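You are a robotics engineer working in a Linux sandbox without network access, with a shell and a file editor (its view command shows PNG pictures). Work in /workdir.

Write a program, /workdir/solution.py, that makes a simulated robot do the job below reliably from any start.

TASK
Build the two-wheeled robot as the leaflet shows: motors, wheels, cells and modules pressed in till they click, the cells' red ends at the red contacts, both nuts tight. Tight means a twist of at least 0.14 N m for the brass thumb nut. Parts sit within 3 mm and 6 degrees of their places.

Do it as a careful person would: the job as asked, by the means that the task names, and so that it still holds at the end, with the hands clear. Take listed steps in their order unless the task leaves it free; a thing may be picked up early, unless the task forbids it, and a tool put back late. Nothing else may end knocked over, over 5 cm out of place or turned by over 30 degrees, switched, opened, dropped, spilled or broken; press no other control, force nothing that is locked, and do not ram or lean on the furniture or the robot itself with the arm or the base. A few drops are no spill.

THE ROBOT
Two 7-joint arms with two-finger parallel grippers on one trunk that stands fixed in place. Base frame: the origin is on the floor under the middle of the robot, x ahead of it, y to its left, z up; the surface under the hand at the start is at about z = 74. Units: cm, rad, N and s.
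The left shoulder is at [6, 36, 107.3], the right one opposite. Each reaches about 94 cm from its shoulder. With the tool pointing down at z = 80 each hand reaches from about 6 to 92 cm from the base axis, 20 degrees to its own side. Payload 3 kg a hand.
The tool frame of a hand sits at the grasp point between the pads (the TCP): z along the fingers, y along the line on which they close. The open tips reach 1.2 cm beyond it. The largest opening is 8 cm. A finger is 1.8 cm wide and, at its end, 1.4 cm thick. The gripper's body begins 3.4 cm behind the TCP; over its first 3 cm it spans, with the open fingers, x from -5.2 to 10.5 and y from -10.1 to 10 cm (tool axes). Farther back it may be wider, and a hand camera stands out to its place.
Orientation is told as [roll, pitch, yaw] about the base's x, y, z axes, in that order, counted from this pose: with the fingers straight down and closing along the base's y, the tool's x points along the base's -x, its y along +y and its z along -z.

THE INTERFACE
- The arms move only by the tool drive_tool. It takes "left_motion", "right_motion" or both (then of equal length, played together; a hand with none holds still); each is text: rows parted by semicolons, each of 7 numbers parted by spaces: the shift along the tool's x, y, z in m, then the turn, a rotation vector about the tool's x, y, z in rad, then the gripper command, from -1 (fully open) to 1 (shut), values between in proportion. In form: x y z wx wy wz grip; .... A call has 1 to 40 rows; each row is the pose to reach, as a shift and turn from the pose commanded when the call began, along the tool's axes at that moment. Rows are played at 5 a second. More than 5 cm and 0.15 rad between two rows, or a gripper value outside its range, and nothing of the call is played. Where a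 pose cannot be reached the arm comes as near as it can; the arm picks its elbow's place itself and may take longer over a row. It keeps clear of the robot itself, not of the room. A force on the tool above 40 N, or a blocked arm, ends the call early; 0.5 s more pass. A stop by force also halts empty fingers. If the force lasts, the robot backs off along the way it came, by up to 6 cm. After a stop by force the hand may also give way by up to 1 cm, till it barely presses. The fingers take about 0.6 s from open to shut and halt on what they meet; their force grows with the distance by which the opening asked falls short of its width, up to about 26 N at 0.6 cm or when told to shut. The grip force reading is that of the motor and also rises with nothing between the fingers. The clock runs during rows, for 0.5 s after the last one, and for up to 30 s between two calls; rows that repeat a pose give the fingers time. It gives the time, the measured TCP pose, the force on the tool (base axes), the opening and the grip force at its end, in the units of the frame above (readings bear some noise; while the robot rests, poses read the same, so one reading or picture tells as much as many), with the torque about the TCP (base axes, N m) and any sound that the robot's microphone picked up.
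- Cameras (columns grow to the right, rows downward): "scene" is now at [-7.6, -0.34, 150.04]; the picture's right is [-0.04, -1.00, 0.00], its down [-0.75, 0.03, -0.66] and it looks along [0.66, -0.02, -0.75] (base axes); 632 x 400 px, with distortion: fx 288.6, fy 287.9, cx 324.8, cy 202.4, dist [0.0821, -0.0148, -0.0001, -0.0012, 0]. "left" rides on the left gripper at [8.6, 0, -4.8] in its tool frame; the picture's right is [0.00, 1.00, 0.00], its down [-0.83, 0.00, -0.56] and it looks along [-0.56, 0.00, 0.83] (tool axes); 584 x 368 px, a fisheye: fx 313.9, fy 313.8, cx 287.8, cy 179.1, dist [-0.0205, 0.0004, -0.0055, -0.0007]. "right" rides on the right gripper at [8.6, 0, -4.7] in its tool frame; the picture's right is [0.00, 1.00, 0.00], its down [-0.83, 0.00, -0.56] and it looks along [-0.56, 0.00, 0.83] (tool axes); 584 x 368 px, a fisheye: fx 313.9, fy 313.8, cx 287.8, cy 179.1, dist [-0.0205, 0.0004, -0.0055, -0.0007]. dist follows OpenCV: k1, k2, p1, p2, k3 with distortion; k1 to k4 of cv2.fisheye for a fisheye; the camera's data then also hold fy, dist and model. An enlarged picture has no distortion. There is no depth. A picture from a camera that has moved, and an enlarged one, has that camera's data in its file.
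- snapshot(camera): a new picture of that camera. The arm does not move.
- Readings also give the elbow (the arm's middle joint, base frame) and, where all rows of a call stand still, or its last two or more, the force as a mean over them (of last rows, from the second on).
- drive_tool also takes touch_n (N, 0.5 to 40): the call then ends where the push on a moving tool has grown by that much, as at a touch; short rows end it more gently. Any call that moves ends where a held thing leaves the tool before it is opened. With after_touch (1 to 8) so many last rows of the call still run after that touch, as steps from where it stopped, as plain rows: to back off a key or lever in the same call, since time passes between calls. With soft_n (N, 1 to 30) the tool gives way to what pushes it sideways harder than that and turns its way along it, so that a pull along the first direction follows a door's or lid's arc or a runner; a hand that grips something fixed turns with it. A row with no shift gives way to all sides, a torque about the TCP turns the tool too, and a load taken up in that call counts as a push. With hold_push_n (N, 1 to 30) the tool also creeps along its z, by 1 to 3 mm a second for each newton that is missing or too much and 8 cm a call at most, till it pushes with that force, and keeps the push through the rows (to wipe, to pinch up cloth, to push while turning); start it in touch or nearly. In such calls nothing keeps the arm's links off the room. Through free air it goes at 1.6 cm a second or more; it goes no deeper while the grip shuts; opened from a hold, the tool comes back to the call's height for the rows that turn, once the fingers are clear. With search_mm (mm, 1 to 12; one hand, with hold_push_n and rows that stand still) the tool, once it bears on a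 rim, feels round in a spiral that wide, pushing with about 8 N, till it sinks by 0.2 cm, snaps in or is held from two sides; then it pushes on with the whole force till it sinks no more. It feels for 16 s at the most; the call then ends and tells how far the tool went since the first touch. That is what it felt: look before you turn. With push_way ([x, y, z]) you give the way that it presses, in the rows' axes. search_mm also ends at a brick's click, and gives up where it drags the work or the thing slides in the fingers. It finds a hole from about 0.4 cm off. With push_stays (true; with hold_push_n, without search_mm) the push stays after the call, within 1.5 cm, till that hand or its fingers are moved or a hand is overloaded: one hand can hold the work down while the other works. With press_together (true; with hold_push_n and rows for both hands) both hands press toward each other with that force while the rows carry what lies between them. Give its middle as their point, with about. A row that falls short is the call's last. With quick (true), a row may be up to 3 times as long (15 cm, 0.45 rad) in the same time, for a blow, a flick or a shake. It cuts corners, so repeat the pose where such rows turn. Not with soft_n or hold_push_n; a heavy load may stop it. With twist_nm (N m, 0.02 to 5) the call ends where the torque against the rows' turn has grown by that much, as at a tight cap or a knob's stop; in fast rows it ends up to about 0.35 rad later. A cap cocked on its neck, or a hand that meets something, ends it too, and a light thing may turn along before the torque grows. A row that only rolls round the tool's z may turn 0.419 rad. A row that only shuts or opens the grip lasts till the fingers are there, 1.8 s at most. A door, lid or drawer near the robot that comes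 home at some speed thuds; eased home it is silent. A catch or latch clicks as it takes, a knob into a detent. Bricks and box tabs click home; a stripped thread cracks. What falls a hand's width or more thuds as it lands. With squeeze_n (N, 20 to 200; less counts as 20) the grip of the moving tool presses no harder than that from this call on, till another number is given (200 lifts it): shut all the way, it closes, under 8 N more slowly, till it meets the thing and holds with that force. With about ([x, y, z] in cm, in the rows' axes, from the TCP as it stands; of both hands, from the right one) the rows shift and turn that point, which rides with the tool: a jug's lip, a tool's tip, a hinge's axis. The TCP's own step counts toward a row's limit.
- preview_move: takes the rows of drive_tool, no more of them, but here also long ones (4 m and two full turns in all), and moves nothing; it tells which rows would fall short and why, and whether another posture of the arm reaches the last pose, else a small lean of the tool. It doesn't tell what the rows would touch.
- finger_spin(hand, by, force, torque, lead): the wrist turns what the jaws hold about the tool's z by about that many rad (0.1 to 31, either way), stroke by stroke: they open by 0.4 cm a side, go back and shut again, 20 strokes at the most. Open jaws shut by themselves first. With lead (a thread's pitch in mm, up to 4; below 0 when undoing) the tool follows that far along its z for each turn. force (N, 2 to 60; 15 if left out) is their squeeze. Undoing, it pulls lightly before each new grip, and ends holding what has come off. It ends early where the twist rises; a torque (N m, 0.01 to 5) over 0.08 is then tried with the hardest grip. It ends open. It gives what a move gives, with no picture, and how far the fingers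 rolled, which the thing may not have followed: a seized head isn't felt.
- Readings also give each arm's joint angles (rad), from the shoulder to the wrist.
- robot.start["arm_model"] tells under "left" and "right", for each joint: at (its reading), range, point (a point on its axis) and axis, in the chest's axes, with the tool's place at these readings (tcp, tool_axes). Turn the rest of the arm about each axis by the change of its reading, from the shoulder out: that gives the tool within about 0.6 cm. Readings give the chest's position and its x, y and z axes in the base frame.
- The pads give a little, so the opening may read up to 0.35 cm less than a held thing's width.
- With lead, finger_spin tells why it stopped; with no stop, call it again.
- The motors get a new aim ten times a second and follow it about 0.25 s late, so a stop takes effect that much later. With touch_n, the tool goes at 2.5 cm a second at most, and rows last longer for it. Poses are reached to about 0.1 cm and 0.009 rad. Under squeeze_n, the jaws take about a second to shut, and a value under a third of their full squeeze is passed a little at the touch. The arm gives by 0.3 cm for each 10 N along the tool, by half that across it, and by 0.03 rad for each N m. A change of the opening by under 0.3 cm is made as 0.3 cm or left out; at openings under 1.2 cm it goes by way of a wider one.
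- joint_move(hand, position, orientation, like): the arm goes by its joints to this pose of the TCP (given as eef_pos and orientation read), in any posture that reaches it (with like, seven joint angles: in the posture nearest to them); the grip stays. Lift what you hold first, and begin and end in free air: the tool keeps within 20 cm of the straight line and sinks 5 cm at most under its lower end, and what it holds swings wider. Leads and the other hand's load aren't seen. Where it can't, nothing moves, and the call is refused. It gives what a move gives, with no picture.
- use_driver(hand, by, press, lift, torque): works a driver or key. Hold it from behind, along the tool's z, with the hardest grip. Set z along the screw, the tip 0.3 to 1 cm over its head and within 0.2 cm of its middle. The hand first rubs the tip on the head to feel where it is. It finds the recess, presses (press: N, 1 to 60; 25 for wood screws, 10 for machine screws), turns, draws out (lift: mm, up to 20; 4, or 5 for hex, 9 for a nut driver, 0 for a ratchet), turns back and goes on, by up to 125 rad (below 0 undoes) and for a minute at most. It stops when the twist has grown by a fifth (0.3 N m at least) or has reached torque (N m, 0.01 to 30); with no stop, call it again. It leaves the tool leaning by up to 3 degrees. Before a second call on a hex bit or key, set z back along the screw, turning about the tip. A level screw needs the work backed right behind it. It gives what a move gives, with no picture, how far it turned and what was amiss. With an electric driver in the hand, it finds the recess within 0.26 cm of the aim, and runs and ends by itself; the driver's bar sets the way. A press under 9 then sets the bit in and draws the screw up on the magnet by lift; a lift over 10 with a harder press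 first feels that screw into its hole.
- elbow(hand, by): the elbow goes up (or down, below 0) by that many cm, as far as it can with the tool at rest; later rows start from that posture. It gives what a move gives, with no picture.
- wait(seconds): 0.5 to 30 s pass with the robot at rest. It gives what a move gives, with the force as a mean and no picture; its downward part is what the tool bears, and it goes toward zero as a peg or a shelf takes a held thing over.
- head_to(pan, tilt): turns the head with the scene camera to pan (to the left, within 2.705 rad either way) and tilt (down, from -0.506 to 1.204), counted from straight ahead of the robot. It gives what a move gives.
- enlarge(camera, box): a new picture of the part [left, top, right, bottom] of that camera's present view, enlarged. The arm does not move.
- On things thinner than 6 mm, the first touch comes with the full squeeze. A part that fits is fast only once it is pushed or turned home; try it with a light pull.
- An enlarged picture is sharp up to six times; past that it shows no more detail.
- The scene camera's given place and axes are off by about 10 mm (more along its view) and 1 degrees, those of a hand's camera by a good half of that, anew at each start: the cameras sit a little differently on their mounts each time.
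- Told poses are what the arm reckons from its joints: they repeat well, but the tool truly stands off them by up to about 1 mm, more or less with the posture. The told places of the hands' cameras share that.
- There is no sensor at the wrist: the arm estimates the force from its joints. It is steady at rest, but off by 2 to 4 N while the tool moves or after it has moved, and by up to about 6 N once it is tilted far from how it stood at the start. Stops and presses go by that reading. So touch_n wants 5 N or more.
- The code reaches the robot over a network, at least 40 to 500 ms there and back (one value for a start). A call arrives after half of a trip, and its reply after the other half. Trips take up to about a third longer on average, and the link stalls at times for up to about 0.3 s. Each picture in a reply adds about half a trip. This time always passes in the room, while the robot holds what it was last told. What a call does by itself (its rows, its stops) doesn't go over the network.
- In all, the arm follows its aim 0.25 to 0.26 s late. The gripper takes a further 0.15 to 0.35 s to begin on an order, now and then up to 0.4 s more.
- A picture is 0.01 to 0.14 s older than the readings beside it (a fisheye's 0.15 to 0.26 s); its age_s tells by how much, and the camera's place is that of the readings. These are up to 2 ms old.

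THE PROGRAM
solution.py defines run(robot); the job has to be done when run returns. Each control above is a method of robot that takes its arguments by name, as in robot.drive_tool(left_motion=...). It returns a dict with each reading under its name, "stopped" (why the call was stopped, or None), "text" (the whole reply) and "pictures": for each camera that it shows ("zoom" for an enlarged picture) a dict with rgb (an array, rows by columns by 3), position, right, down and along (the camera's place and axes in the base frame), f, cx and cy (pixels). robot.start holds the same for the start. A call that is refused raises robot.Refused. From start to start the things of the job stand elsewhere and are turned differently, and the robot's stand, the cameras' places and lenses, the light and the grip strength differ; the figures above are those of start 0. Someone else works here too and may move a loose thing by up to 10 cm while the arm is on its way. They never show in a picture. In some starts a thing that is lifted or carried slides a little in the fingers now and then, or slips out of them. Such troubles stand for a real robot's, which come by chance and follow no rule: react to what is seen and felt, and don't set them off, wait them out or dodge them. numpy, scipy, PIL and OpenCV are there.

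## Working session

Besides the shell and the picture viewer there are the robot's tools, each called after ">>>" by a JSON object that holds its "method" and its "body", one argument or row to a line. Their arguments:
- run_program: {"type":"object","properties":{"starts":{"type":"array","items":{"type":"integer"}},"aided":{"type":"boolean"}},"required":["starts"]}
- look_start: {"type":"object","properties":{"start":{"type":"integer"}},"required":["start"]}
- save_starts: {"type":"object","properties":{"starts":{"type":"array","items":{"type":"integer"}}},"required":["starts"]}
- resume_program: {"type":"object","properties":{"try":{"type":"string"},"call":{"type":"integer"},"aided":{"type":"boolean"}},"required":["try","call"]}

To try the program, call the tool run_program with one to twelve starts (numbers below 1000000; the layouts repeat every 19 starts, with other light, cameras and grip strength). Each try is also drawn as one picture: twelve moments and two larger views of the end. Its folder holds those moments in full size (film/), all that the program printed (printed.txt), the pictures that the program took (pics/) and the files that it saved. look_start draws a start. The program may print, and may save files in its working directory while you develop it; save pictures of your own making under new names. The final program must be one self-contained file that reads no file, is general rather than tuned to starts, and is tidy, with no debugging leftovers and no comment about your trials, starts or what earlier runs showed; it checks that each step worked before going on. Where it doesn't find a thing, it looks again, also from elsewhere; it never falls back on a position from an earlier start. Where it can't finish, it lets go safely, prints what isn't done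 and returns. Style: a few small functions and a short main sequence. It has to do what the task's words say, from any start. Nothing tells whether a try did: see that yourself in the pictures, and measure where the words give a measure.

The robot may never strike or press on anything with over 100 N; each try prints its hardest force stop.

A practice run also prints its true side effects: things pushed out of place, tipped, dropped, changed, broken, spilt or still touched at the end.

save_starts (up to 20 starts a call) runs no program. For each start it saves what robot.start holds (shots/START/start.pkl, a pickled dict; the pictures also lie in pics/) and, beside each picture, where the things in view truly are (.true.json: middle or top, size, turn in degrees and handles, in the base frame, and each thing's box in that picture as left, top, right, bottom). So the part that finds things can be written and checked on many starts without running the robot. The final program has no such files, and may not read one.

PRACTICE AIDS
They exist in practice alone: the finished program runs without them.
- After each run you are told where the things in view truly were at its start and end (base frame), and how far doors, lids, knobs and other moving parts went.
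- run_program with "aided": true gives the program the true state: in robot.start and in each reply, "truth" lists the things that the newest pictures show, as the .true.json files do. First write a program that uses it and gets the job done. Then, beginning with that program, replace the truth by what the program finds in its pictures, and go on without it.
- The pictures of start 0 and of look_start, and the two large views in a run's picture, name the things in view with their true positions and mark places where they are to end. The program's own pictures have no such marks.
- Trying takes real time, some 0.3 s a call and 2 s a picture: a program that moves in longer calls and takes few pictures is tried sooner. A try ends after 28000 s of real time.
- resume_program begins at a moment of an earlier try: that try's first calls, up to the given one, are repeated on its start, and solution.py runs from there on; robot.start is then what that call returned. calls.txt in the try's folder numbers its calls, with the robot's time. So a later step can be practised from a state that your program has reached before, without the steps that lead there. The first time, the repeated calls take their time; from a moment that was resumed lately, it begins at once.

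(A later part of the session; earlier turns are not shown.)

```bash
cd /workdir && cat src/b_kit.py src/c_arm.py src/d_bench.py
```

```text
# ---------------------------------------------------------------- the kit, each part as it sits in the finished robot

STUDS = (-4.8, 1.0)
HOLDERS = (3.3, 6.4)
BAY = (-1.8, 3.4)
SHAFT = (-2.1, 1.1)
PLUGS = {"driver": (4.3, 3.0, 0.675, 0.675), "screen": (4.3, -2.8, 0.475, 0.975), "buzzer": (-3.4, -3.2, 0.475, 0.475),
         "controller": (0.0, 0.0, 0.475, 2.175), "sensor": (-5.3, 0.0, 0.625, 1.275)}


def chassis_solids():
    yield slab("alu", (-8.6, 7.8), (-4.6, 4.6), (-0.3, 0), 0.5)
    yield from (turned("steel", 2, (x, 0, 0), (0, 0.29), (3.65, 0.29), (3.8, 0.17), sides=12) for x in STUDS)
    for s, mark, contact in ((1, "yellow", "black"), (-1, "blue", "red")):
        yield slab(mark, span(-6.6, 1.4), span(s * BAY[1], 1.4), 0, 0.3)
        yield from pocket("black", BAY[0], s * BAY[1], 3.295, 0.993, 0.2, 0.7, 0.1)
        for x in HOLDERS:
            yield wall(contact, 0, span(x, 2.32), s * 3.305, s * 3.605, 1.5, 0.16)
            yield from (wall("black", 1, (s * 2.0, s * 3.305), x + d * 0.96, x + d * 1.16, 1.05, 0.1) for d in (-1, 1))


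def deck_solids():
    yield from circuit_board("board", (-6.3, 6.1), (-4.4, 4.4), -0.25, 0, 0.4)
    yield slab("grey", span(-3.3, 0.8), span(2.9, 1.0), (0, 0.15))
    yield from (turned("black", 2, (x, 0, 0), (0, 0.35), sides=16) for x in (-2.9, 2.9))
    for x, y, half_x, half_y in PLUGS.values():
        half_x, half_y = half_x + 0.035, half_y + 0.035
        yield from pocket("black", x, y, half_x, half_y, 0.2, 0.7, 0.1)[:3]
        yield from (wall("black", 1, (y + s * 0.25, y + s * (half_y + 0.2)), x + half_x, x + half_x + 0.2, 0.7, 0.1) for s in (-1, 1))
        yield slab("black", span(x, 2 * half_x), span(y, 2 * half_y), (0, 0.03))


def circuit_board(paint, xs, ys, bottom=0.8, top=0.96, corner=0.2):
    return slab("edge", xs, ys, (bottom, top - 0.003), corner), slab(paint, xs, ys, top - 0.003, corner)


def module(name, *solids):
    half_x, half_y = PLUGS[name][2:]
    return Shape(slab("black", (-half_x, half_x), (-half_y, half_y), (0, 0.8)),
                 slab("black", (half_x, half_x + 0.14), (-0.16, 0.16), (0, 0.7)), *solids)


def motor(paint, side):
    corners = [slab(paint, (-3.25 + a, 0.55 - a), (-0.95 + b, 0.95 - b), (c, 2.2 - c))[1] for a, b, c in 0.09 * (1 - np.eye(3))]
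    ring = [(y, 1.1 + s * np.sqrt(1.04 ** 2 - y * y)) for y in np.linspace(-0.9, 0.9, 9) for s in (-1, 1)]
    can = [(paint, np.array([(x, y, z) for x in xs for y, z in ring])) for paint, xs in (("steel", (0.55, 2.8)), ("black", (2.8, 3.25)))]
    shaft = turned("white", 1, (SHAFT[0], 0, SHAFT[1]), (side * 0.95, 0.27), (side * 2.15, 0.27), (side * 2.25, 0.17), sides=16)
    return Shape((paint, np.concatenate(corners)), *can, shaft)


ORIGIN = (0, 0, 0)
CHASSIS = Shape(*chassis_solids())
SHAPES = {
    "yellow motor": motor("yellow", 1),
    "blue motor": motor("blue", -1),
    "wheel": Shape(turned("black", 1, ORIGIN, (-0.79, 2.6), (-0.55, 2.695), (0.55, 2.695), (0.79, 2.6), sides=48),
                   turned("steel", 1, ORIGIN, (-0.8, 2.0), (0.8, 2.0), sides=48), turned("red", 1, ORIGIN, (-0.85, 0.445)),
                   turned("black", 1, ORIGIN, (0.85, 0.3), sides=16)),
    "cell": Shape(turned("green", 1, ORIGIN, (-2.21, 0.912), (3.19, 0.912), (3.25, 0.85)),
                  turned("red", 1, ORIGIN, (-3.19, 0.85), (-3.13, 0.912), (-2.21, 0.912)),
                  turned("steel", 1, ORIGIN, (-3.25, 0.35), (-3.19, 0.35), sides=16), turned("steel", 1, ORIGIN, (3.25, 0.68))),
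    "spacer": Shape(turned("steel", 2, ORIGIN, (0.01, 0.7), (2.79, 0.7)), *(turned("white", 2, ORIGIN, (z, 0.7)) for z in (0.007, 2.793)),
                    *(turned("black", 2, ORIGIN, (z, 0.35), sides=16) for z in (0, 2.8))),
    "deck": Shape(*deck_solids()),
    "nut": Shape(turned("brass", 2, ORIGIN, (0.68, 1.1), (1.58, 1.1)), turned("brass", 2, ORIGIN, (0, 0.755), (0.68, 0.755)),
                 *(turned("tarnish", 2, ORIGIN, (z, 0.34), sides=16) for z in (0, 1.58))),
    "screen": module("screen", *circuit_board("navy", (-1.35, 1.35), (-1.35, 1.35)), slab("black", (-1.12, 0.645), (-1.29, 1.29), (0.96, 1.21)),
                     *(turned("gold", 2, (1.05, y, 0), (0.96, 0.16), sides=12) for y in (-1.1, 1.1))),
    "driver": module("driver", *circuit_board("red", (-1.2, 1.2), (-1.1, 1.1)), slab("steel", (-0.5, 0.9), (-0.7, 0.7), (0.96, 1.95)),
                     turned("gold", 2, (-0.87, 0.6, 0), (0.96, 0.2), (1.26, 0.2), sides=16)),
    "buzzer": module("buzzer", turned("black", 2, ORIGIN, (0.8, 0.8), (0.9, 0.9), (1.69, 0.9), (1.8, 0.785), sides=32),
                     slab("white", span(-0.6, 0.2), span(0, 0.5), 1.8), turned("steel", 2, ORIGIN, (1.8, 0.16), sides=12)),
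    "sensor": module("sensor", slab("purple", (0.39, 0.55), (-2.25, 2.25), (0.8, 2.9)),
                     *(turned("steel", 0, (0, y, 1.9), (-0.65, 0.8), (0.39, 0.8)) for y in (-1.3, 1.3))),
    "controller": module("controller", *circuit_board("grey", (-1.4, 1.4), (-2.8, 2.8)), slab("white", (-0.84, 0.84), (0.02, 1.8), (0.96, 1.27)),
                         slab("black", (-0.9, 0.9), (1.8, 2.8), (0.96, 1.0)), slab("white", (-0.41, 0.41), (-2.75, -2.03), (0.96, 1.26), 0.1),
                         *(slab("white", span(x, 0.3), span(-2.17, 0.4), (0.96, 1.08)) for x in (-0.9, 0.9))),
}


def fixture_solids():
    yield slab("jig", (-8.95, 8.14), (-4.95, 4.95), (TABLE, -0.31))
    for s in (-1, 1):
        for x, d in ((-8.67, -1), (7.86, 1)):
            yield slab("jig", (x - 1.2 * d, x + 0.28 * d), (s * 4.67, s * 4.95), (TABLE, 0.29))
            yield slab("jig", (x, x + 0.28 * d), (s * 3.17, s * 4.95), (TABLE, 0.29))
        yield slab("jig", span(RACK[0], 5.2), span(s * RACK[1], 4.0), (TABLE, TABLE + 0.3))
        yield from ((paint, points + (0, 0, TABLE)) for paint, points in pocket("jig", RACK[0], s * RACK[1], 2.24, 0.94, 0.25, 1.2))
        for x in (TRAY[0] - 2.3, TRAY[0] + 2.3):
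            yield slab("jig", span(x, 2.4), (TRAY[1] + s * 3.3, TRAY[1] + s * 3.55), (TABLE, TABLE + 1.22))
            yield from (slab("jig", span(x + d * 1.07, 0.26), (TRAY[1] + s * 2.0, TRAY[1] + s * 3.3), (TABLE, TABLE + 1.22)) for d in (-1, 1))
        yield slab("jig", span(STAND[0] + s * 4.4, 0.8), span(STAND[1], 5.6), (TABLE, TABLE + 1.2))
    yield slab("jig", span(TRAY[0], 7.2), span(TRAY[1], 7.6), (TABLE, TABLE + 0.28))
    yield slab("jig", span(STAND[0], 10.4), span(STAND[1], 5.6), (TABLE, TABLE + 0.25))


def leaflet_solids():
    """The leaflet's lower part with the green of its drawings, from points along its foot and up its face."""
    def print_of(paint, corners, proud):
        return paint, np.array([(h / 2 - d, y, TABLE + 0.87 * h) for y, h in corners for d in (proud, proud - 0.01)])
    yield print_of("table", product((-21, 21), (0.4, 10)), 0)
    yield print_of("black", product((-21, 21), (0.15, 0.4)), 0)
    for corners in (((18.3, 4.3), (15, 7), (12.5, 6.2), (15, 2.8)), ((6.3, 4.6), (2.5, 8.2), (-0.7, 7.2), (2.3, 3.1)),
                    product((-10.8, -14.5), (1.7, 7))):
        yield print_of("board", corners, 0.02)


def easel(x, ys):
    """The room that a leaflet takes on its stand."""
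    return [slab("white", (x - 0.2 + 0.55 * z, x + 24), ys, (TABLE, TABLE + z + 1)) for z in range(28)]


def neighbour_solids():
    """The other kits and their leaflets, as room that the hands keep out of."""
    yield from easel(21.5, (42.5, 70)) + easel(12, (-70, -60))
    for x, y, radius in ((0, 39, 2.5), (0, 48, 2.1), (-8.5, 42.4, 1.4), (-8.5, 48.3, 1.4)):
        yield turned("white", 2, (x, y, TABLE), (0, radius), (2.3, radius), sides=12)
    yield slab("white", (7, 13), (51, 70), (TABLE, TABLE + 2.0))
    yield slab("white", (-10, 13), (53, 70), (TABLE, TABLE + 9.0))


TABLE, RACK, TRAY, STAND = -3.03, (5.0, 15.0), (-6.5, 24.5), (8.6, -25.5)
FIXTURES, NEIGHBOURS = Shape(*fixture_solids()), Shape(*neighbour_solids())
WORKPLACE = Shape(*CHASSIS.solids, *FIXTURES.solids)
LEAFLET, EASEL = Shape(*leaflet_solids()), Shape(*easel(0, (-21.7, 21.7)))
BEDS = [("cell", TRAY, 3.2, 1.19), ("deck", STAND, 6.5, 1.45), *(("wheel", (RACK[0], s * RACK[1]), 1.5, 3.0) for s in (-1, 1))]
HERE = np.eye(4)


def finger_solids(width):
    for s in (-1, 1):
        yield slab("black", (-0.9, 0.9), (s * width / 2, s * (width / 2 + 1.45)), (-0.6, 1.2))
        yield "steel", np.array([(x, s * (width / 2 + y), z) for x in (-1.1, 1.1)
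                                 for y, z in ((0.7, -0.6), (1.45, -0.6), (2.6, -2.7), (2.6, -3.4), (1.0, -3.4))])


DECK = pose((-1.9, 0, 3.05))
STEPS = [
    ("yellow motor", pose((BAY[0], BAY[1], 0))), ("blue motor", pose((BAY[0], -BAY[1], 0))),
    *(("wheel", pose((BAY[0] + SHAFT[0], side * 5.57, SHAFT[1]), (0, 0, turn))) for side, turn in ((-1, 0), (1, np.pi))),
    *(("cell", pose((x, 0, 0.91))) for x in HOLDERS),
    *(("spacer", pose((x, 0, 0))) for x in STUDS),
    ("deck", DECK),
    *(("nut", pose((x, 0, DECK[2, 3]))) for x in STUDS),
    *((name, DECK @ pose((*PLUGS[name][:2], 0))) for name in ("screen", "driver", "buzzer", "sensor", "controller")),
]
TIGHT = 0.14
LET_GO = {"cell": 0.6, "spacer": 0.6, "nut": 0.1}
ENTRY = {"wheel": 0.95, "cell": 1.5, "spacer": 3.8, "deck": 1.0}
PRESS_AT = {"yellow motor": (-0.3, 0, 3.4), "blue motor": (-0.3, 0, 3.4), "wheel": (0, -1.72, 0.3), "cell": (0, 0, 2.11), "screen": (0, 0, 2.41),
            "driver": (0, 0, 3.15), "buzzer": (0, 0, 3.0), "sensor": (0, 0, 4.1), "controller": (0, 0, 2.47)}
# ---------------------------------------------------------------- arms

DOWN = np.diag([-1.0, 1.0, -1.0])
UP = np.array([0.0, 0.0, 1.0])


class Trouble(Exception):
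    """A step did not go as meant."""


class Halt(Exception):
    """The job cannot be finished."""


def hand_pose(at, yaw=0.0, pitch=0.0, roll=0.0):
    return pose(at, Rot.from_euler("xyz", (roll, pitch, yaw)).as_matrix() @ DOWN)


def shifted(T, shift):
    return pose(T[:3, 3] + shift, T[:3, :3])


def camera_pose(picture):
    u, _, v = np.linalg.svd(np.c_[picture["right"], picture["down"], picture["along"]])
    return pose(picture["position"], u @ v)


def angles_of(T):
    """The yaw, pitch and roll of a hand pose."""
    return Rot.from_matrix(T[:3, :3] @ DOWN).as_euler("xyz")[::-1]


def sweeps(A, B, stride):
    """Evenly spaced hand poses from A to B: turning the short way round and, if that is a real turn, the long way."""
    start, way = angles_of(A), B[:3, 3] - A[:3, 3]
    short = (angles_of(B) - start + np.pi) % (2 * np.pi) - np.pi
    for turn in (short, short - (np.copysign(2 * np.pi, short[0]), 0, 0))[:1 + (abs(short[0]) > 0.4)]:
        count = int(np.ceil(max(0.1, np.linalg.norm(way) / stride, np.hypot(abs(turn[0]) + abs(turn[2]), turn[1]) / 0.14)))
        yield [hand_pose(A[:3, 3] + share * way, *(start + share * turn)) for share in np.arange(1, count + 1) / count]


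class Chain:
    """An arm's kinematics, to foresee what it can reach."""

    def __init__(self, start, side):
        model, chest = start["arm_model"][side], pose(start["chest position"], np.transpose(start["chest axes"]))
        self.rest, (self.low, self.high) = np.array(model["at"]), np.transpose(model["range"])
        self.points, self.axes = carry(chest, model["point"]), unit(np.array(model["axis"]) @ chest[:3, :3].T)
        self.tool = chest @ pose(model["tcp"], np.transpose(model["tool_axes"]))

    def forward(self, angles):
        T, points, axes = np.eye(4), [], []
        for point, axis, R in zip(self.points, self.axes, Rot.from_rotvec(self.axes * (angles - self.rest)[:, None]).as_matrix()):
            points.append(carry(T, point))
            axes.append(T[:3, :3] @ axis)
            T = T @ pose(point - R @ point, R)
        return T @ self.tool, np.array(points), np.array(axes)

    def solve(self, goal, angles, margin=0.04):
        """Joint angles near the given ones that reach the goal, or None."""
        low, high = self.low + margin, self.high - margin
        for _ in range(40):
            T, points, axes = self.forward(angles)
            miss = offset(T, goal) / (30, 30, 30, 1, 1, 1)
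            if np.linalg.norm(miss) < 1e-3:
                return angles
            J = np.r_[np.cross(axes, T[:3, 3] - points).T / 30, axes.T]
            for _ in range(2):
                step = J.T @ np.linalg.solve(J @ J.T + 1e-3 * np.eye(6), miss)
                J[:, ((angles <= low) & (step < 0)) | ((angles >= high) & (step > 0))] = 0
            angles = np.clip(angles + step * min(1, 0.4 / (np.abs(step).max() + 1e-9)), low, high)
        return None

    def follow(self, path, angles):
        for T in path[2:-1:3] + path[-1:]:
            angles = self.solve(T, angles)
            if angles is None:
                break
        return angles

    def strain(self, angles):
        """How near to their limits the joints are: zero if well clear, infinite for no posture at all."""
        return np.inf if angles is None else 4 * np.maximum(0.55 - np.minimum(angles - self.low, self.high - angles), 0).sum()


class Arm:
    """One arm with its gripper and camera. Its poses are in the chassis's frame, as this arm reckons it."""

    def __init__(self, robot, side):
        self.robot, self.side, self.reply = robot, side, robot.start
        self.sign = 1 if side == "left" else -1
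        self.chain = Chain(robot.start, side)
        self.frame, self.mount, self.white, self.opening = np.eye(4), np.eye(4), np.full(3, 170.0), 8.0
        self.clicked, self.load, self.hold = False, None, None
        self.lens, self.home = robot.start["pictures"][side], self.read("joint angles")
        self.camera = inv(self.pose) @ camera_pose(self.lens)

    def read(self, name):
        return np.array(self.reply[f"{self.side}_{name}"], float)

    @property
    def pose(self):
        return inv(self.frame) @ hand_pose(self.read("eef_pos"), *self.read("orientation")[::-1])

    @property
    def width(self):
        return float(self.read("grip_width"))

    def outward(self, T):
        """The direction from the shoulder to a pose."""
        return unit(T[:3, 3] - carry(inv(self.frame), self.chain.points[0]))

    def strain(self, goal):
        """The strain on the joints at a pose."""
        goal = self.frame @ goal
        guess = min((np.r_[self.home[:6], roll] for roll in np.linspace(self.chain.low[6], self.chain.high[6], 10)[1:-1]),
                    key=lambda angles: np.linalg.norm(offset(self.chain.forward(angles)[0], goal)[3:]))
        return self.chain.strain(self.chain.solve(goal, guess, 0.15))

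    def roll_left(self):
        """How much farther the wrist can roll about the tool's z."""
        roll = self.read("joint angles")[6]
        return roll - self.chain.low[6] if self.side == "left" else self.chain.high[6] - roll

    def route(self, stops):
        """For each stop, the poses by which the joints can get there from the one before; None if they cannot."""
        legs, angles = [[self.pose]], self.read("joint angles")
        for stop in stops:
            ways = [(leg, self.chain.follow([self.frame @ T for T in leg], angles)) for leg in sweeps(legs[-1][-1], stop, 2.5 if self.load else 4.5)]
            leg, angles = min(ways, key=lambda way: self.chain.strain(way[1]) + 0.04 * len(way[0]))
            if angles is None:
                return None
            legs.append(leg)
        return legs[1:]

    def drive(self, path, **options):
        """Play poses as rows, counted from where the tool reads. False if a call was stopped."""
        while path:
            here = inv(self.pose)
            count = min(len(path), 40 if all(np.linalg.norm(turn_of(here @ T)) < 2.8 for T in path[:40]) else 18)
            rows = [(*(here @ T)[:3, 3] / 100, *turn_of(here @ T), 1 - self.opening / 4) for T in path[:count]]
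            text = ";".join(" ".join(f"{value:.6f}" for value in row) for row in rows)
            self.reply = self.robot.drive_tool(**{f"{self.side}_motion": text}, **options)
            self.clicked |= any(sound in str(self.reply.get("heard")) for sound in ("snap", "click"))
            if self.load and "left the tool" in str(self.reply["stopped"]):
                self.lose_load()
                raise Trouble("it slipped out of the fingers")
            if self.reply["stopped"] or (path[count:] and not self.near(path[count - 1])):
                return False
            path = path[count:]
        return True

    def lose_load(self):
        self.load.pose = self.pose @ inv(self.hold)
        self.load = None

    def near(self, goal, within=0.4):
        miss = offset(self.pose, goal)
        return np.linalg.norm(miss[:3]) < within and np.linalg.norm(miss[3:]) < within / 15

    def move(self, goal, stride=2.0, rest=0, **options):
        """Go straight to a nearby pose."""
        path = next(sweeps(self.pose, goal, stride))
        return self.drive(path + path[-1:] * rest, **options)

    def settle(self, goal, within=0.04):
        for _ in range(4):
            if self.near(goal, within) or not self.move(goal):
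                break

    def grip(self, opening, **options):
        """Open or shut the fingers to a width; returns the width they reach."""
        self.opening = float(np.clip(opening, 0, 8))
        self.drive([self.pose] * 2, **options)
        return self.width

    def look(self, point, radius):
        """An enlarged view of a ball of this radius around a point."""
        c = carry(inv(self.pose @ self.camera @ self.mount), point)
        centre = self.lens["f"] * np.arctan2(np.hypot(*c[:2]), c[2]) * unit(c[:2]) + (self.lens["cx"], self.lens["cy"])
        half, size = max(42.0, self.lens["f"] * np.arctan(radius / np.linalg.norm(c))), np.array(self.lens["rgb"].shape[1::-1])
        centre = np.clip(centre, 20, size - 20)
        box = np.r_[np.maximum(centre - half, 0), np.minimum(centre + half, size)]
        picture = self.robot.enlarge(camera=self.side, box=[int(v) for v in box])["pictures"]["zoom"]
        return View(picture, inv(self.frame) @ camera_pose(picture) @ self.mount, self.white)
# ---------------------------------------------------------------- the bench

class Part:
    def __init__(self, kind, T):
        self.kind, self.shape, self.pose = kind, SHAPES[kind], T
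        self.placed = False

    @property
    def middle(self):
        return carry(self.pose, self.shape.middle)


class Bench:
    """The arms and all that is known of the parts."""

    def __init__(self, robot):
        self.robot, self.arms = robot, [Arm(robot, "left"), Arm(robot, "right")]
        self.parts, self.working, self.leaflet, self.failures = [], None, pose((17, 0, 0)), Counter()

    def things(self, but=None):
        return [(CHASSIS, HERE), (FIXTURES, HERE)] + [(part.shape, part.pose) for part in self.parts if part is not but]

    def scenery(self):
        return [(NEIGHBOURS, HERE), (EASEL, self.leaflet)]

    def relief(self, but=None):
        return Relief(self.things(but) + self.scenery())

    def begin_step(self):
        self.failures.clear()
        for arm in self.arms:
            arm.clicked = False

    @property
    def clicked(self):
        return any(arm.clicked for arm in self.arms)

    def loose(self, kind):
        return [part for part in self.parts if part.kind == kind and not part.placed]

    def missing(self):
        return Counter(kind for kind, _ in STEPS) - Counter(part.kind for part in self.parts)

    def add(self, sighting):
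        if sighting and sighting.kind in self.missing():
            self.parts.append(Part(sighting.kind, sighting.pose))
```

```bash
cd /workdir && cat src/e_plan.py src/f_move.py
```

```text
# ---------------------------------------------------------------- room for the hand

@lru_cache(None)
def hand_points(width, gap=0.0):
    """Points on the hand's surface, in its own frame, with the pads' way as they close from a gap beyond this width."""
    def grid(xs, ys, zs):
        return np.stack(np.meshgrid(xs, ys, zs), -1).reshape(-1, 3)
    line, inner, width = np.linspace, width / 2, min(width + 2 * gap, 8)
    pad = grid(line(-0.9, 0.9, 10), line(inner, width / 2 + 1.45, 9), (1.2, 0.6, 0, -0.6))
    shank = np.concatenate([grid((-1.1, 0, 1.1), width / 2 + y + line(-1, 0, 3), z) for y, z in zip(line(1.6, 2.6, 5), line(-0.9, -2.7, 5))])
    body = np.concatenate([grid(line(-x, x, 7), line(0, 10.5, 18), z) for x, z in ((2.4, -3.1), (3.0, -5), (3.5, -7), (3.5, -9.5))])
    sides = np.concatenate([grid(x, line(0, 1.9, 3), z) for x, z in (
        (line(-5.6, -3, 5), -4.2), (-5.6, line(-8.5, -4.2, 6)), (line(3, 9.4, 10), -4.1), (10.2, -5.0), (11.0, -6.0), (11.7, -7.2))])
    a = line(0, np.pi, 16)
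    wrist = np.concatenate([np.c_[r * np.cos(a), r * np.sin(a), z + 0 * a] for r, z in ((6, -10), (6.5, -13), (7, -17), (8, -22))])
    half = np.concatenate([pad, shank, body, sides, wrist])
    return np.concatenate([half, half * (1, -1, 1)])


class Relief:
    """The height of whatever stands on the bench, millimetre by millimetre."""

    CORNER = np.array([-60.0, -70.0])

    def __init__(self, things):
        self.heights, self.grown = np.full((1050, 1400), TABLE, np.float32), {}
        solids = [carry(T, points) for shape, T in things for _, points in shape.solids]
        for points in sorted(solids, key=lambda points: points[:, 2].max()):
            ring = cv2.convexHull(np.round((points[:, :2] - self.CORNER)[:, ::-1] * 160).astype(np.int32))
            cv2.fillConvexPoly(self.heights, ring, float(points[:, 2].max()), cv2.LINE_8, 4)

    def room(self, points, margin):
        """How far the points stand above all that is within the margin of them; below zero they collide."""
        if margin not in self.grown:
            size = 2 * round(10 * margin) + 1
            self.grown[margin] = cv2.dilate(self.heights, np.ones((size, size), np.uint8))
        cells = np.clip(np.round((points[..., :2] - self.CORNER) * 10).astype(int), 0, np.array(self.heights.shape) - 1)
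        return (points[..., 2] - self.grown[margin][cells[..., 0], cells[..., 1]]).min(-1)


# ---------------------------------------------------------------- choosing a grasp

# Where each kind may be pinched: point, direction of the jaws, width, depths on the pads, cost.
ALONG_X, ALONG_Y, ALONG_Z = (0, 0, 90), (0, 0, 0), (90, 0, 0)
MAKESHIFT = 4
MOTOR_PINCHES = [((-0.4, 0, 1.6), ALONG_Y, 1.9, (0.5, 0.8), 0), ((0, 0, 1.5), ALONG_X, 6.5, (0.5, 0.8), 2),
                 ((0.2, 0, 1.8), ALONG_Y, 1.9, (0.9,), MAKESHIFT), ((-0.4, 0, 1.1), ALONG_Z, 2.2, (0.7,), MAKESHIFT),
                 ((0, 0, 0.9), ALONG_X, 6.5, (0.8,), MAKESHIFT)]
PINCHES = {
    "yellow motor": MOTOR_PINCHES,
    "blue motor": MOTOR_PINCHES,
    "wheel": [((0, -0.3, 0), ALONG_X, 5.39, (0.65, 0.85), 0), ((0, 0.3, 0), ALONG_X, 5.39, (0.85,), MAKESHIFT)],
    "cell": [((0, 0, 0.4), ALONG_Y, 6.5, (0.8, 0.95), 0), ((0, 0, 0), ALONG_X, 1.82, (0.5, 0.8), 1)],
    "spacer": [((0, 0, 2.3), ALONG_Y, 1.4, (0.5, 0.8), 0)],
    "deck": [((0, 0, 0.45), ALONG_X, 1.42, (0.9,), 0), ((0, 0, 0.45), ALONG_Y, 4.82, (0.9,), 0.5)],
    "nut": [((0, 0, 1.2), ALONG_Y, 2.2, (0.9,), 0), ((0, 0, 1.15), ALONG_Y, 2.2, (0.6,), MAKESHIFT), ((0, 0, 0.3), ALONG_Y, 1.51, (0.9,), MAKESHIFT)],
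    "screen": [((0, 0, 0.88), jaws, 2.7, (0.6, 0.8), 0) for jaws in (ALONG_X, ALONG_Y)],
    "driver": [((0, 0, 0.88), ALONG_Y, 2.2, (0.6, 0.8), 0), ((0, 0, 0.88), ALONG_X, 2.4, (0.6, 0.8), 0)],
    "buzzer": [((0, 0, 1.3), (0, 0, turn), 1.8, (0.6, 0.85), 0) for turn in range(0, 180, 20)],
    "sensor": [((0.47, 0, z), ALONG_Y, 4.5, (0.3, 0.6, 0.9), 0) for z in (1.9, 2.4)]
    + [((-0.05, 0, 2.2), ALONG_X, 1.2, (0.6, 0.85), 1), ((0.4, 0, 1.45), ALONG_Z, 2.9, (0.6, 0.85), 2)],
    "controller": [((0, 0, 0.88), ALONG_Y, 5.6, (0.6, 0.8), 0), ((0, 0, 0.88), ALONG_X, 2.8, (0.6, 0.8), 0)],
}
ROUND_ABOUT = {"wheel": 1, "cell": 1, "spacer": 2, "nut": 2}
Grasp = namedtuple("Grasp", "pose width cost")
Plan = namedtuple("Plan", "cost arm part grasp pick gap put direct")


def plug_pinches(kind):
    if kind not in PLUGS:
        return []
    half_x, half_y = PLUGS[kind][2:]
    return [((0.07, 0, 0.25), ALONG_X, 2 * half_x + 0.14, (0.9,), MAKESHIFT), ((0, 0, 0.25), ALONG_Y, 2 * half_y, (0.9,), MAKESHIFT)]


@lru_cache(None)
def grasps(kind):
    """Hand poses in the part's frame at which only the pads meet it. A hold by the pads' corners is makeshift."""
    shape, found = SHAPES[kind], []
    for point, jaws, width, depths, cost in PINCHES[kind] + plug_pinches(kind):
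        hand = hand_points(width + 0.4)
        spots = [(0, depth, depth - depths[0]) for depth in depths] + [(aside, 0.9, MAKESHIFT) for aside in (-0.45, 0.45)]
        for yaw, lean, (aside, depth, extra) in product((0, np.pi), np.radians(range(0, 360, 10)), spots):
            G = pose(point, np.radians(jaws)) @ hand_pose(ORIGIN, yaw, lean) @ pose((aside, 0, -depth))
            if not shape.holds(carry(G, hand), 0.08):
                found.append(Grasp(G, width, cost + extra))
    return found


def same_poses(kind, T):
    """All poses in which a part looks and sits as it does at T."""
    if kind not in ROUND_ABOUT:
        return T[None]
    axis = ROUND_ABOUT[kind]
    level = np.arctan2(T[2, axis - 1], T[2, axis - 2])
    poses = np.array([T @ pose(turn=np.eye(3)[axis] * (level + angle)) for angle in np.radians(np.arange(0, 360, 15))])
    return np.concatenate([poses, poses @ pose((0, 0, 2.8), (0, np.pi, 0))]) if kind == "spacer" else poses


def hand_choices(relief, poses, grasp, gaps, clear):
    """The clear hand poses for a grasp on any of the part's poses, cheapest first, each with its cost and finger gap."""
    hands = poses @ grasp.pose
    hands = hands[(hands[:, 2, 2] < -0.45) & (np.abs(hands[:, 2, 1]) < 0.35)]
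    choices = []
    for rank, gap in enumerate(gaps if len(hands) else ()):
        points = hand_points(grasp.width + 0.4, gap - 0.2) @ hands[:, :3, :3].transpose(0, 2, 1) + hands[:, None, :3, 3]
        rooms = np.array([relief.room(points, margin) for margin in (0.2, 0.4, 0.8)]) > clear
        costs = rank + (0, 1.5, 0.5) @ ~rooms + 4 * np.arccos(-hands[:, 2, 2].clip(-1, 1)) + 0.1 * hands[:, 0, 0]
        choices += [(cost, T, gap) for cost, T in zip(costs[rooms[0]], hands[rooms[0]])]
    return sorted(choices, key=lambda choice: choice[0])


def best_reached(arm, choices):
    """The cheapest of the sorted choices for this arm, counting the strain on its joints; None if it reaches none."""
    best = (np.inf,)
    for cost, T, gap in choices[:16]:
        if cost + 0.2 < best[0]:
            cost += arm.strain(shifted(T, 1.5 * arm.outward(T) + (0, 0, 3)))
            best = (cost, T, gap) if cost < best[0] else best
    return best if best[1:] else None


def ways_to_take(relief, poses, options, gaps=(0.6, 0.3)):
    """Those of the grasps that find room on a part at one of the poses, each with its hand poses."""
    takes = [(grasp, hand_choices(relief, poses, grasp, gaps, 0.2)) for grasp in options]
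    return [take for take in takes if take[1]]


def best_plan(bench, relief, part, takes, places, direct=False):
    """The cheapest plan to take the part in one of these ways and set it at one of the places, or None."""
    offers, best = [], None
    for grasp, picks in takes:
        puts = hand_choices(relief, places, grasp, (0.25,), 0.1)
        for arm in bench.arms if puts else ():
            base = grasp.cost + bench.failures[arm.side] + bench.failures[id(grasp)] + 0.5 * (arm is not bench.working)
            base -= 0.03 * arm.sign * (part.middle[1] + places[0, 1, 3])
            offers.append((base + picks[0][0] + puts[0][0], base, arm, grasp, picks, puts))
    for least, base, arm, grasp, picks, puts in sorted(offers, key=lambda offer: offer[0])[:100]:
        if best and least >= best.cost:
            break
        pick = best_reached(arm, picks)
        put = pick and best_reached(arm, puts)
        if put and not (best and base + pick[0] + put[0] >= best.cost):
            best = Plan(base + pick[0] + put[0], arm, part, grasp, pick[1], pick[2], put[1] @ inv(grasp.pose), direct)
    return best


def direct_plan(bench, part, goal):
    """A way to bring the part to its goal in one grip, or None."""
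    kind, relief = part.kind, bench.relief(but=part)
    firm = [grasp for grasp in grasps(kind) if grasp.cost < MAKESHIFT and (kind != "nut" or grasp.pose[2, 2] < -0.999)]
    places = same_poses(kind, shifted(goal, (0, 0, LET_GO.get(kind, 0))))
    return best_plan(bench, relief, part, ways_to_take(relief, same_poses(kind, part.pose), firm), places, direct=True)


# ---------------------------------------------------------------- laying a part down, to grip it anew

@lru_cache(None)
def corners(kind):
    """The points of a part, counted from its centre of mass."""
    hulls = [ConvexHull(points) for _, points in SHAPES[kind].solids]
    return SHAPES[kind].points - np.average([(hull.min_bound + hull.max_bound) / 2 for hull in hulls], 0, [hull.volume for hull in hulls])


def lying(kind, down):
    """The pose of a part that touches the table at the origin, with this direction of its own downward."""
    shape, R = SHAPES[kind], Rot.align_vectors([(0, 0, -1)], [down])[0].as_matrix()
    return pose((*-(R @ shape.middle)[:2], TABLE - (shape.points @ R[2]).min()), R)


def toppled(kind, down):
    """The direction that ends up downward when a part is let go with this one downward."""
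    for _ in range(150):
        foot = corners(kind)[np.argmax(corners(kind) @ down)]
        down = unit(down - 0.02 * unit(foot - (foot @ down) * down))
    return down


def uprightness(kind, down):
    """From 1 for a part that stands as it has to be mounted to -1 for one that is upside down."""
    if kind in ("wheel", "cell"):
        return np.hypot(down[0], down[2])
    return abs(down[2]) if kind == "spacer" else -down[2]


@lru_cache(None)
def restings(kind):
    """The poses in which a part can lie on the table at the origin, the way it is laid out first."""
    downs, facets = [np.array((-1, 0, 0) if kind == "sensor" else (0, 0, -1))], ConvexHull(corners(kind)).equations
    axis = 2 if kind == "buzzer" else ROUND_ABOUT.get(kind)
    for *down, depth in facets[np.argsort(-facets[:, 3])]:
        stable = (facets @ np.append(-depth * np.array(down), 1)).max() < 0.002
        if stable and all(down @ other < 0.9 and (axis is None or abs(down[axis] - other[axis]) > 0.4) for other in downs):
            downs.append(np.array(down))
    return [lying(kind, down) for down in downs]


def free_spot(bench, part):
    """The freest spot of table that both arms reach."""
    free = cv2.distanceTransform((bench.relief(but=part).heights < TABLE + 0.1).astype(np.uint8), cv2.DIST_L2, 3)[::10, ::10] / 10
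    spots = np.moveaxis(np.indices(free.shape), 0, -1) + Relief.CORNER
    middle = carry(inv(bench.arms[0].frame), (48, 0, 0))[:2]
    worth = np.minimum(free, part.shape.radius + 9) - 0.3 * np.linalg.norm(spots - middle, axis=-1) - 99 * (spots[..., 0] < -28)
    return (*spots[np.unravel_index(worth.argmax(), worth.shape)], 0)


def spun(kind, T, degrees=range(0, 360, 15)):
    """T turned about the upright through the part's middle."""
    if kind in ROUND_ABOUT and abs(T[2, ROUND_ABOUT[kind]]) > 0.9:
        return T[None]
    middle = pose(carry(T, SHAPES[kind].middle))
    return np.array([middle @ pose(turn=(0, 0, angle)) @ inv(middle) @ T for angle in np.radians(degrees)])


def layings(part, spot):
    """Poses to let a part go in on the spot, each with its worth, best first: upright, as it lies, or tipped to topple."""
    kind, now = part.kind, -same_poses(part.kind, part.pose)[0, 2, :3]
    rest, axes = toppled(kind, now), [axis for axis in (*np.eye(3), unit(np.cross(now, (0, 0, 1)))) if abs(axis @ now) < 0.35]
    ways = [(1.0, lying(kind, (0, 0, -1)))]
    if np.linalg.norm((part.middle - spot)[:2]) > 5:
        ways.append((0.9, lying(kind, now if now @ rest > 0.99 else rest)))
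    for axis, angle in product(axes, np.radians(range(-90, 91, 10))):
        down = Rot.from_rotvec(axis * angle).apply(now)
        end = toppled(kind, down)
        if abs(uprightness(kind, end) - uprightness(kind, rest)) > 0.1 or now @ rest < 0.99:
            worth = uprightness(kind, end) - 0.2 - 0.5 * np.linalg.norm(end - down)
            ways += [(worth - 0.1 * drop, shifted(lying(kind, down), (0, 0, drop))) for drop in (0, 0.5, 1, 1.5)]
    return [(worth, shifted(T, spot)) for worth, T in sorted(ways, key=lambda way: -way[0])]


def relay_plan(bench, part):
    """A way to lay the part on a free spot, as near to upright as can be; if it is hemmed in, with the jaws askew."""
    kind, relief, ways = part.kind, bench.relief(but=part), layings(part, free_spot(bench, part))
    askew = np.concatenate([same_poses(kind, T) for T in spun(kind, part.pose, (-28, -14, 14, 28))])
    for extra, poses, gaps in ((4, same_poses(kind, part.pose), (0.6, 0.3)), (30, askew, (1.1,))):
        takes = ways_to_take(relief, poses, grasps(kind), gaps)
        for worth, T in ways:
            plan = best_plan(bench, relief, part, takes, spun(kind, T, range(0, 360, 45)))
            if plan:
                return plan._replace(cost=plan.cost + extra + 10 * (1 - worth))
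    return None


def way_in(kind, goal):
    return goal[:3, 1] if kind == "wheel" else -UP


def in_the_way(bench, kind, goal):
    """The loose parts that stand where one of this kind has to pass on its way to the goal."""
    points = np.concatenate([carry(shifted(goal, -out * way_in(kind, goal)), SHAPES[kind].wires) for out in (0, 0.8, 1.6)])
    return [part for part in bench.parts if not part.placed and Relief([(part.shape, part.pose)]).room(points, 0.4) < 0.3]


def plan_for(bench, kind, goal):
    """Straight to the goal if that can be done well, else by way of a free spot. What is in the way is moved first."""
    parts = in_the_way(bench, kind, goal)[:1] or bench.loose(kind)
    plans = [direct_plan(bench, part, goal) for part in parts if part.kind == kind]
    if not any(plan and plan.cost < 5 for plan in plans):
        plans += [relay_plan(bench, part) for part in parts]
    return min(filter(None, plans), key=lambda plan: plan.cost, default=None)
# ---------------------------------------------------------------- moving about

def at_height(T, z):
    return shifted(T, UP * (z - T[2, 3]))


def lack_of_room(arm, relief, path):
    """How much higher a path has to lie for the hand and its load to pass well over everything."""
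    points = np.concatenate([hand_points(width)[::5] for width in (0, 2.7, 5.4, 8)])
    if arm.load:
        points = np.r_[points, carry(pose((0, 0, 1)) @ inv(arm.hold), arm.load.shape.wires)]
    swept = np.array([carry(T, points) for T in path])
    swept = np.concatenate([swept[:-1] + share * np.diff(swept, axis=0) for share in (0, 0.33, 0.67, 1)]).reshape(-1, 3)
    return max(1.2 - relief.room(swept, 1.0), TABLE + 4 - swept[:, 2].min())


def lowest_route(arm, relief, stops):
    """The level at which the hand can pass over the stops, and the legs up to it, across and down to the last stop."""
    level = max(stop[2, 3] for stop in stops)
    for _ in range(4):
        legs = arm.route([at_height(stop, level) for stop in stops] + stops[-1:])
        lack = legs and lack_of_room(arm, relief, sum(legs[1:-1], legs[0][-1:]))
        if legs is None or lack <= 0:
            return legs and (level, legs)
        level += lack + 0.05
    return None


def travel(bench, arm, goal):
    """Up, across and down to a pose, as low as the things on the bench allow; round the leaflets if that is better."""
    if bench.working not in (None, arm):
        park(bench, bench.working)
    bench.working = arm
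    relief, start, routes = bench.relief(but=arm.load), arm.pose, []
    for limit in (99, 8, 0):
        drawn_back = [shifted(T, (limit - T[0, 3], 0, 0)) for T in (start, goal) if T[0, 3] > limit]
        routes += filter(None, [lowest_route(arm, relief, [start, *drawn_back, goal])])
        if routes and routes[-1][0] < max(start[2, 3], goal[2, 3]) + 6:
            break
    if not routes:
        raise Trouble(f"the {arm.side} arm finds no way")
    legs = min(routes, key=lambda route: route[0] + 0.5 * len(route[1]))[1]
    if not arm.drive([T for leg in legs for T in leg + leg[1:][-1:]] + [goal]) or not arm.near(goal, 0.8):
        raise Trouble(f"the {arm.side} arm was held up")


def park(bench, arm):
    """Take the arm out of the way, and set its posture right if that has become awkward."""
    place = (52, 48 * arm.sign, 102)
    try:
        travel(bench, arm, inv(arm.frame) @ hand_pose(place))
    except Trouble:
        arm.move(at_height(arm.pose, 25))
        arm.move(shifted(arm.pose, (min(0, -10 - arm.pose[0, 3]), 0, 0)))
    if np.abs(arm.read("joint angles") - arm.home).max() > 1.0 or np.linalg.norm(arm.read("eef_pos") - place) > 2:
        with suppress(arm.robot.Refused):
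            arm.reply = arm.robot.joint_move(hand=arm.side, position=list(place), orientation=[0, 0, 0], like=arm.home.tolist())
    bench.working = None


def fingers(arm):
    return Shape(*finger_solids(arm.width)), arm.pose


def around(bench, arm, part, *also):
    """What may hide a part from the hand's camera, or stand behind it."""
    return [thing for thing in bench.things(but=part) if thing[0] not in also] + [fingers(arm)]
```

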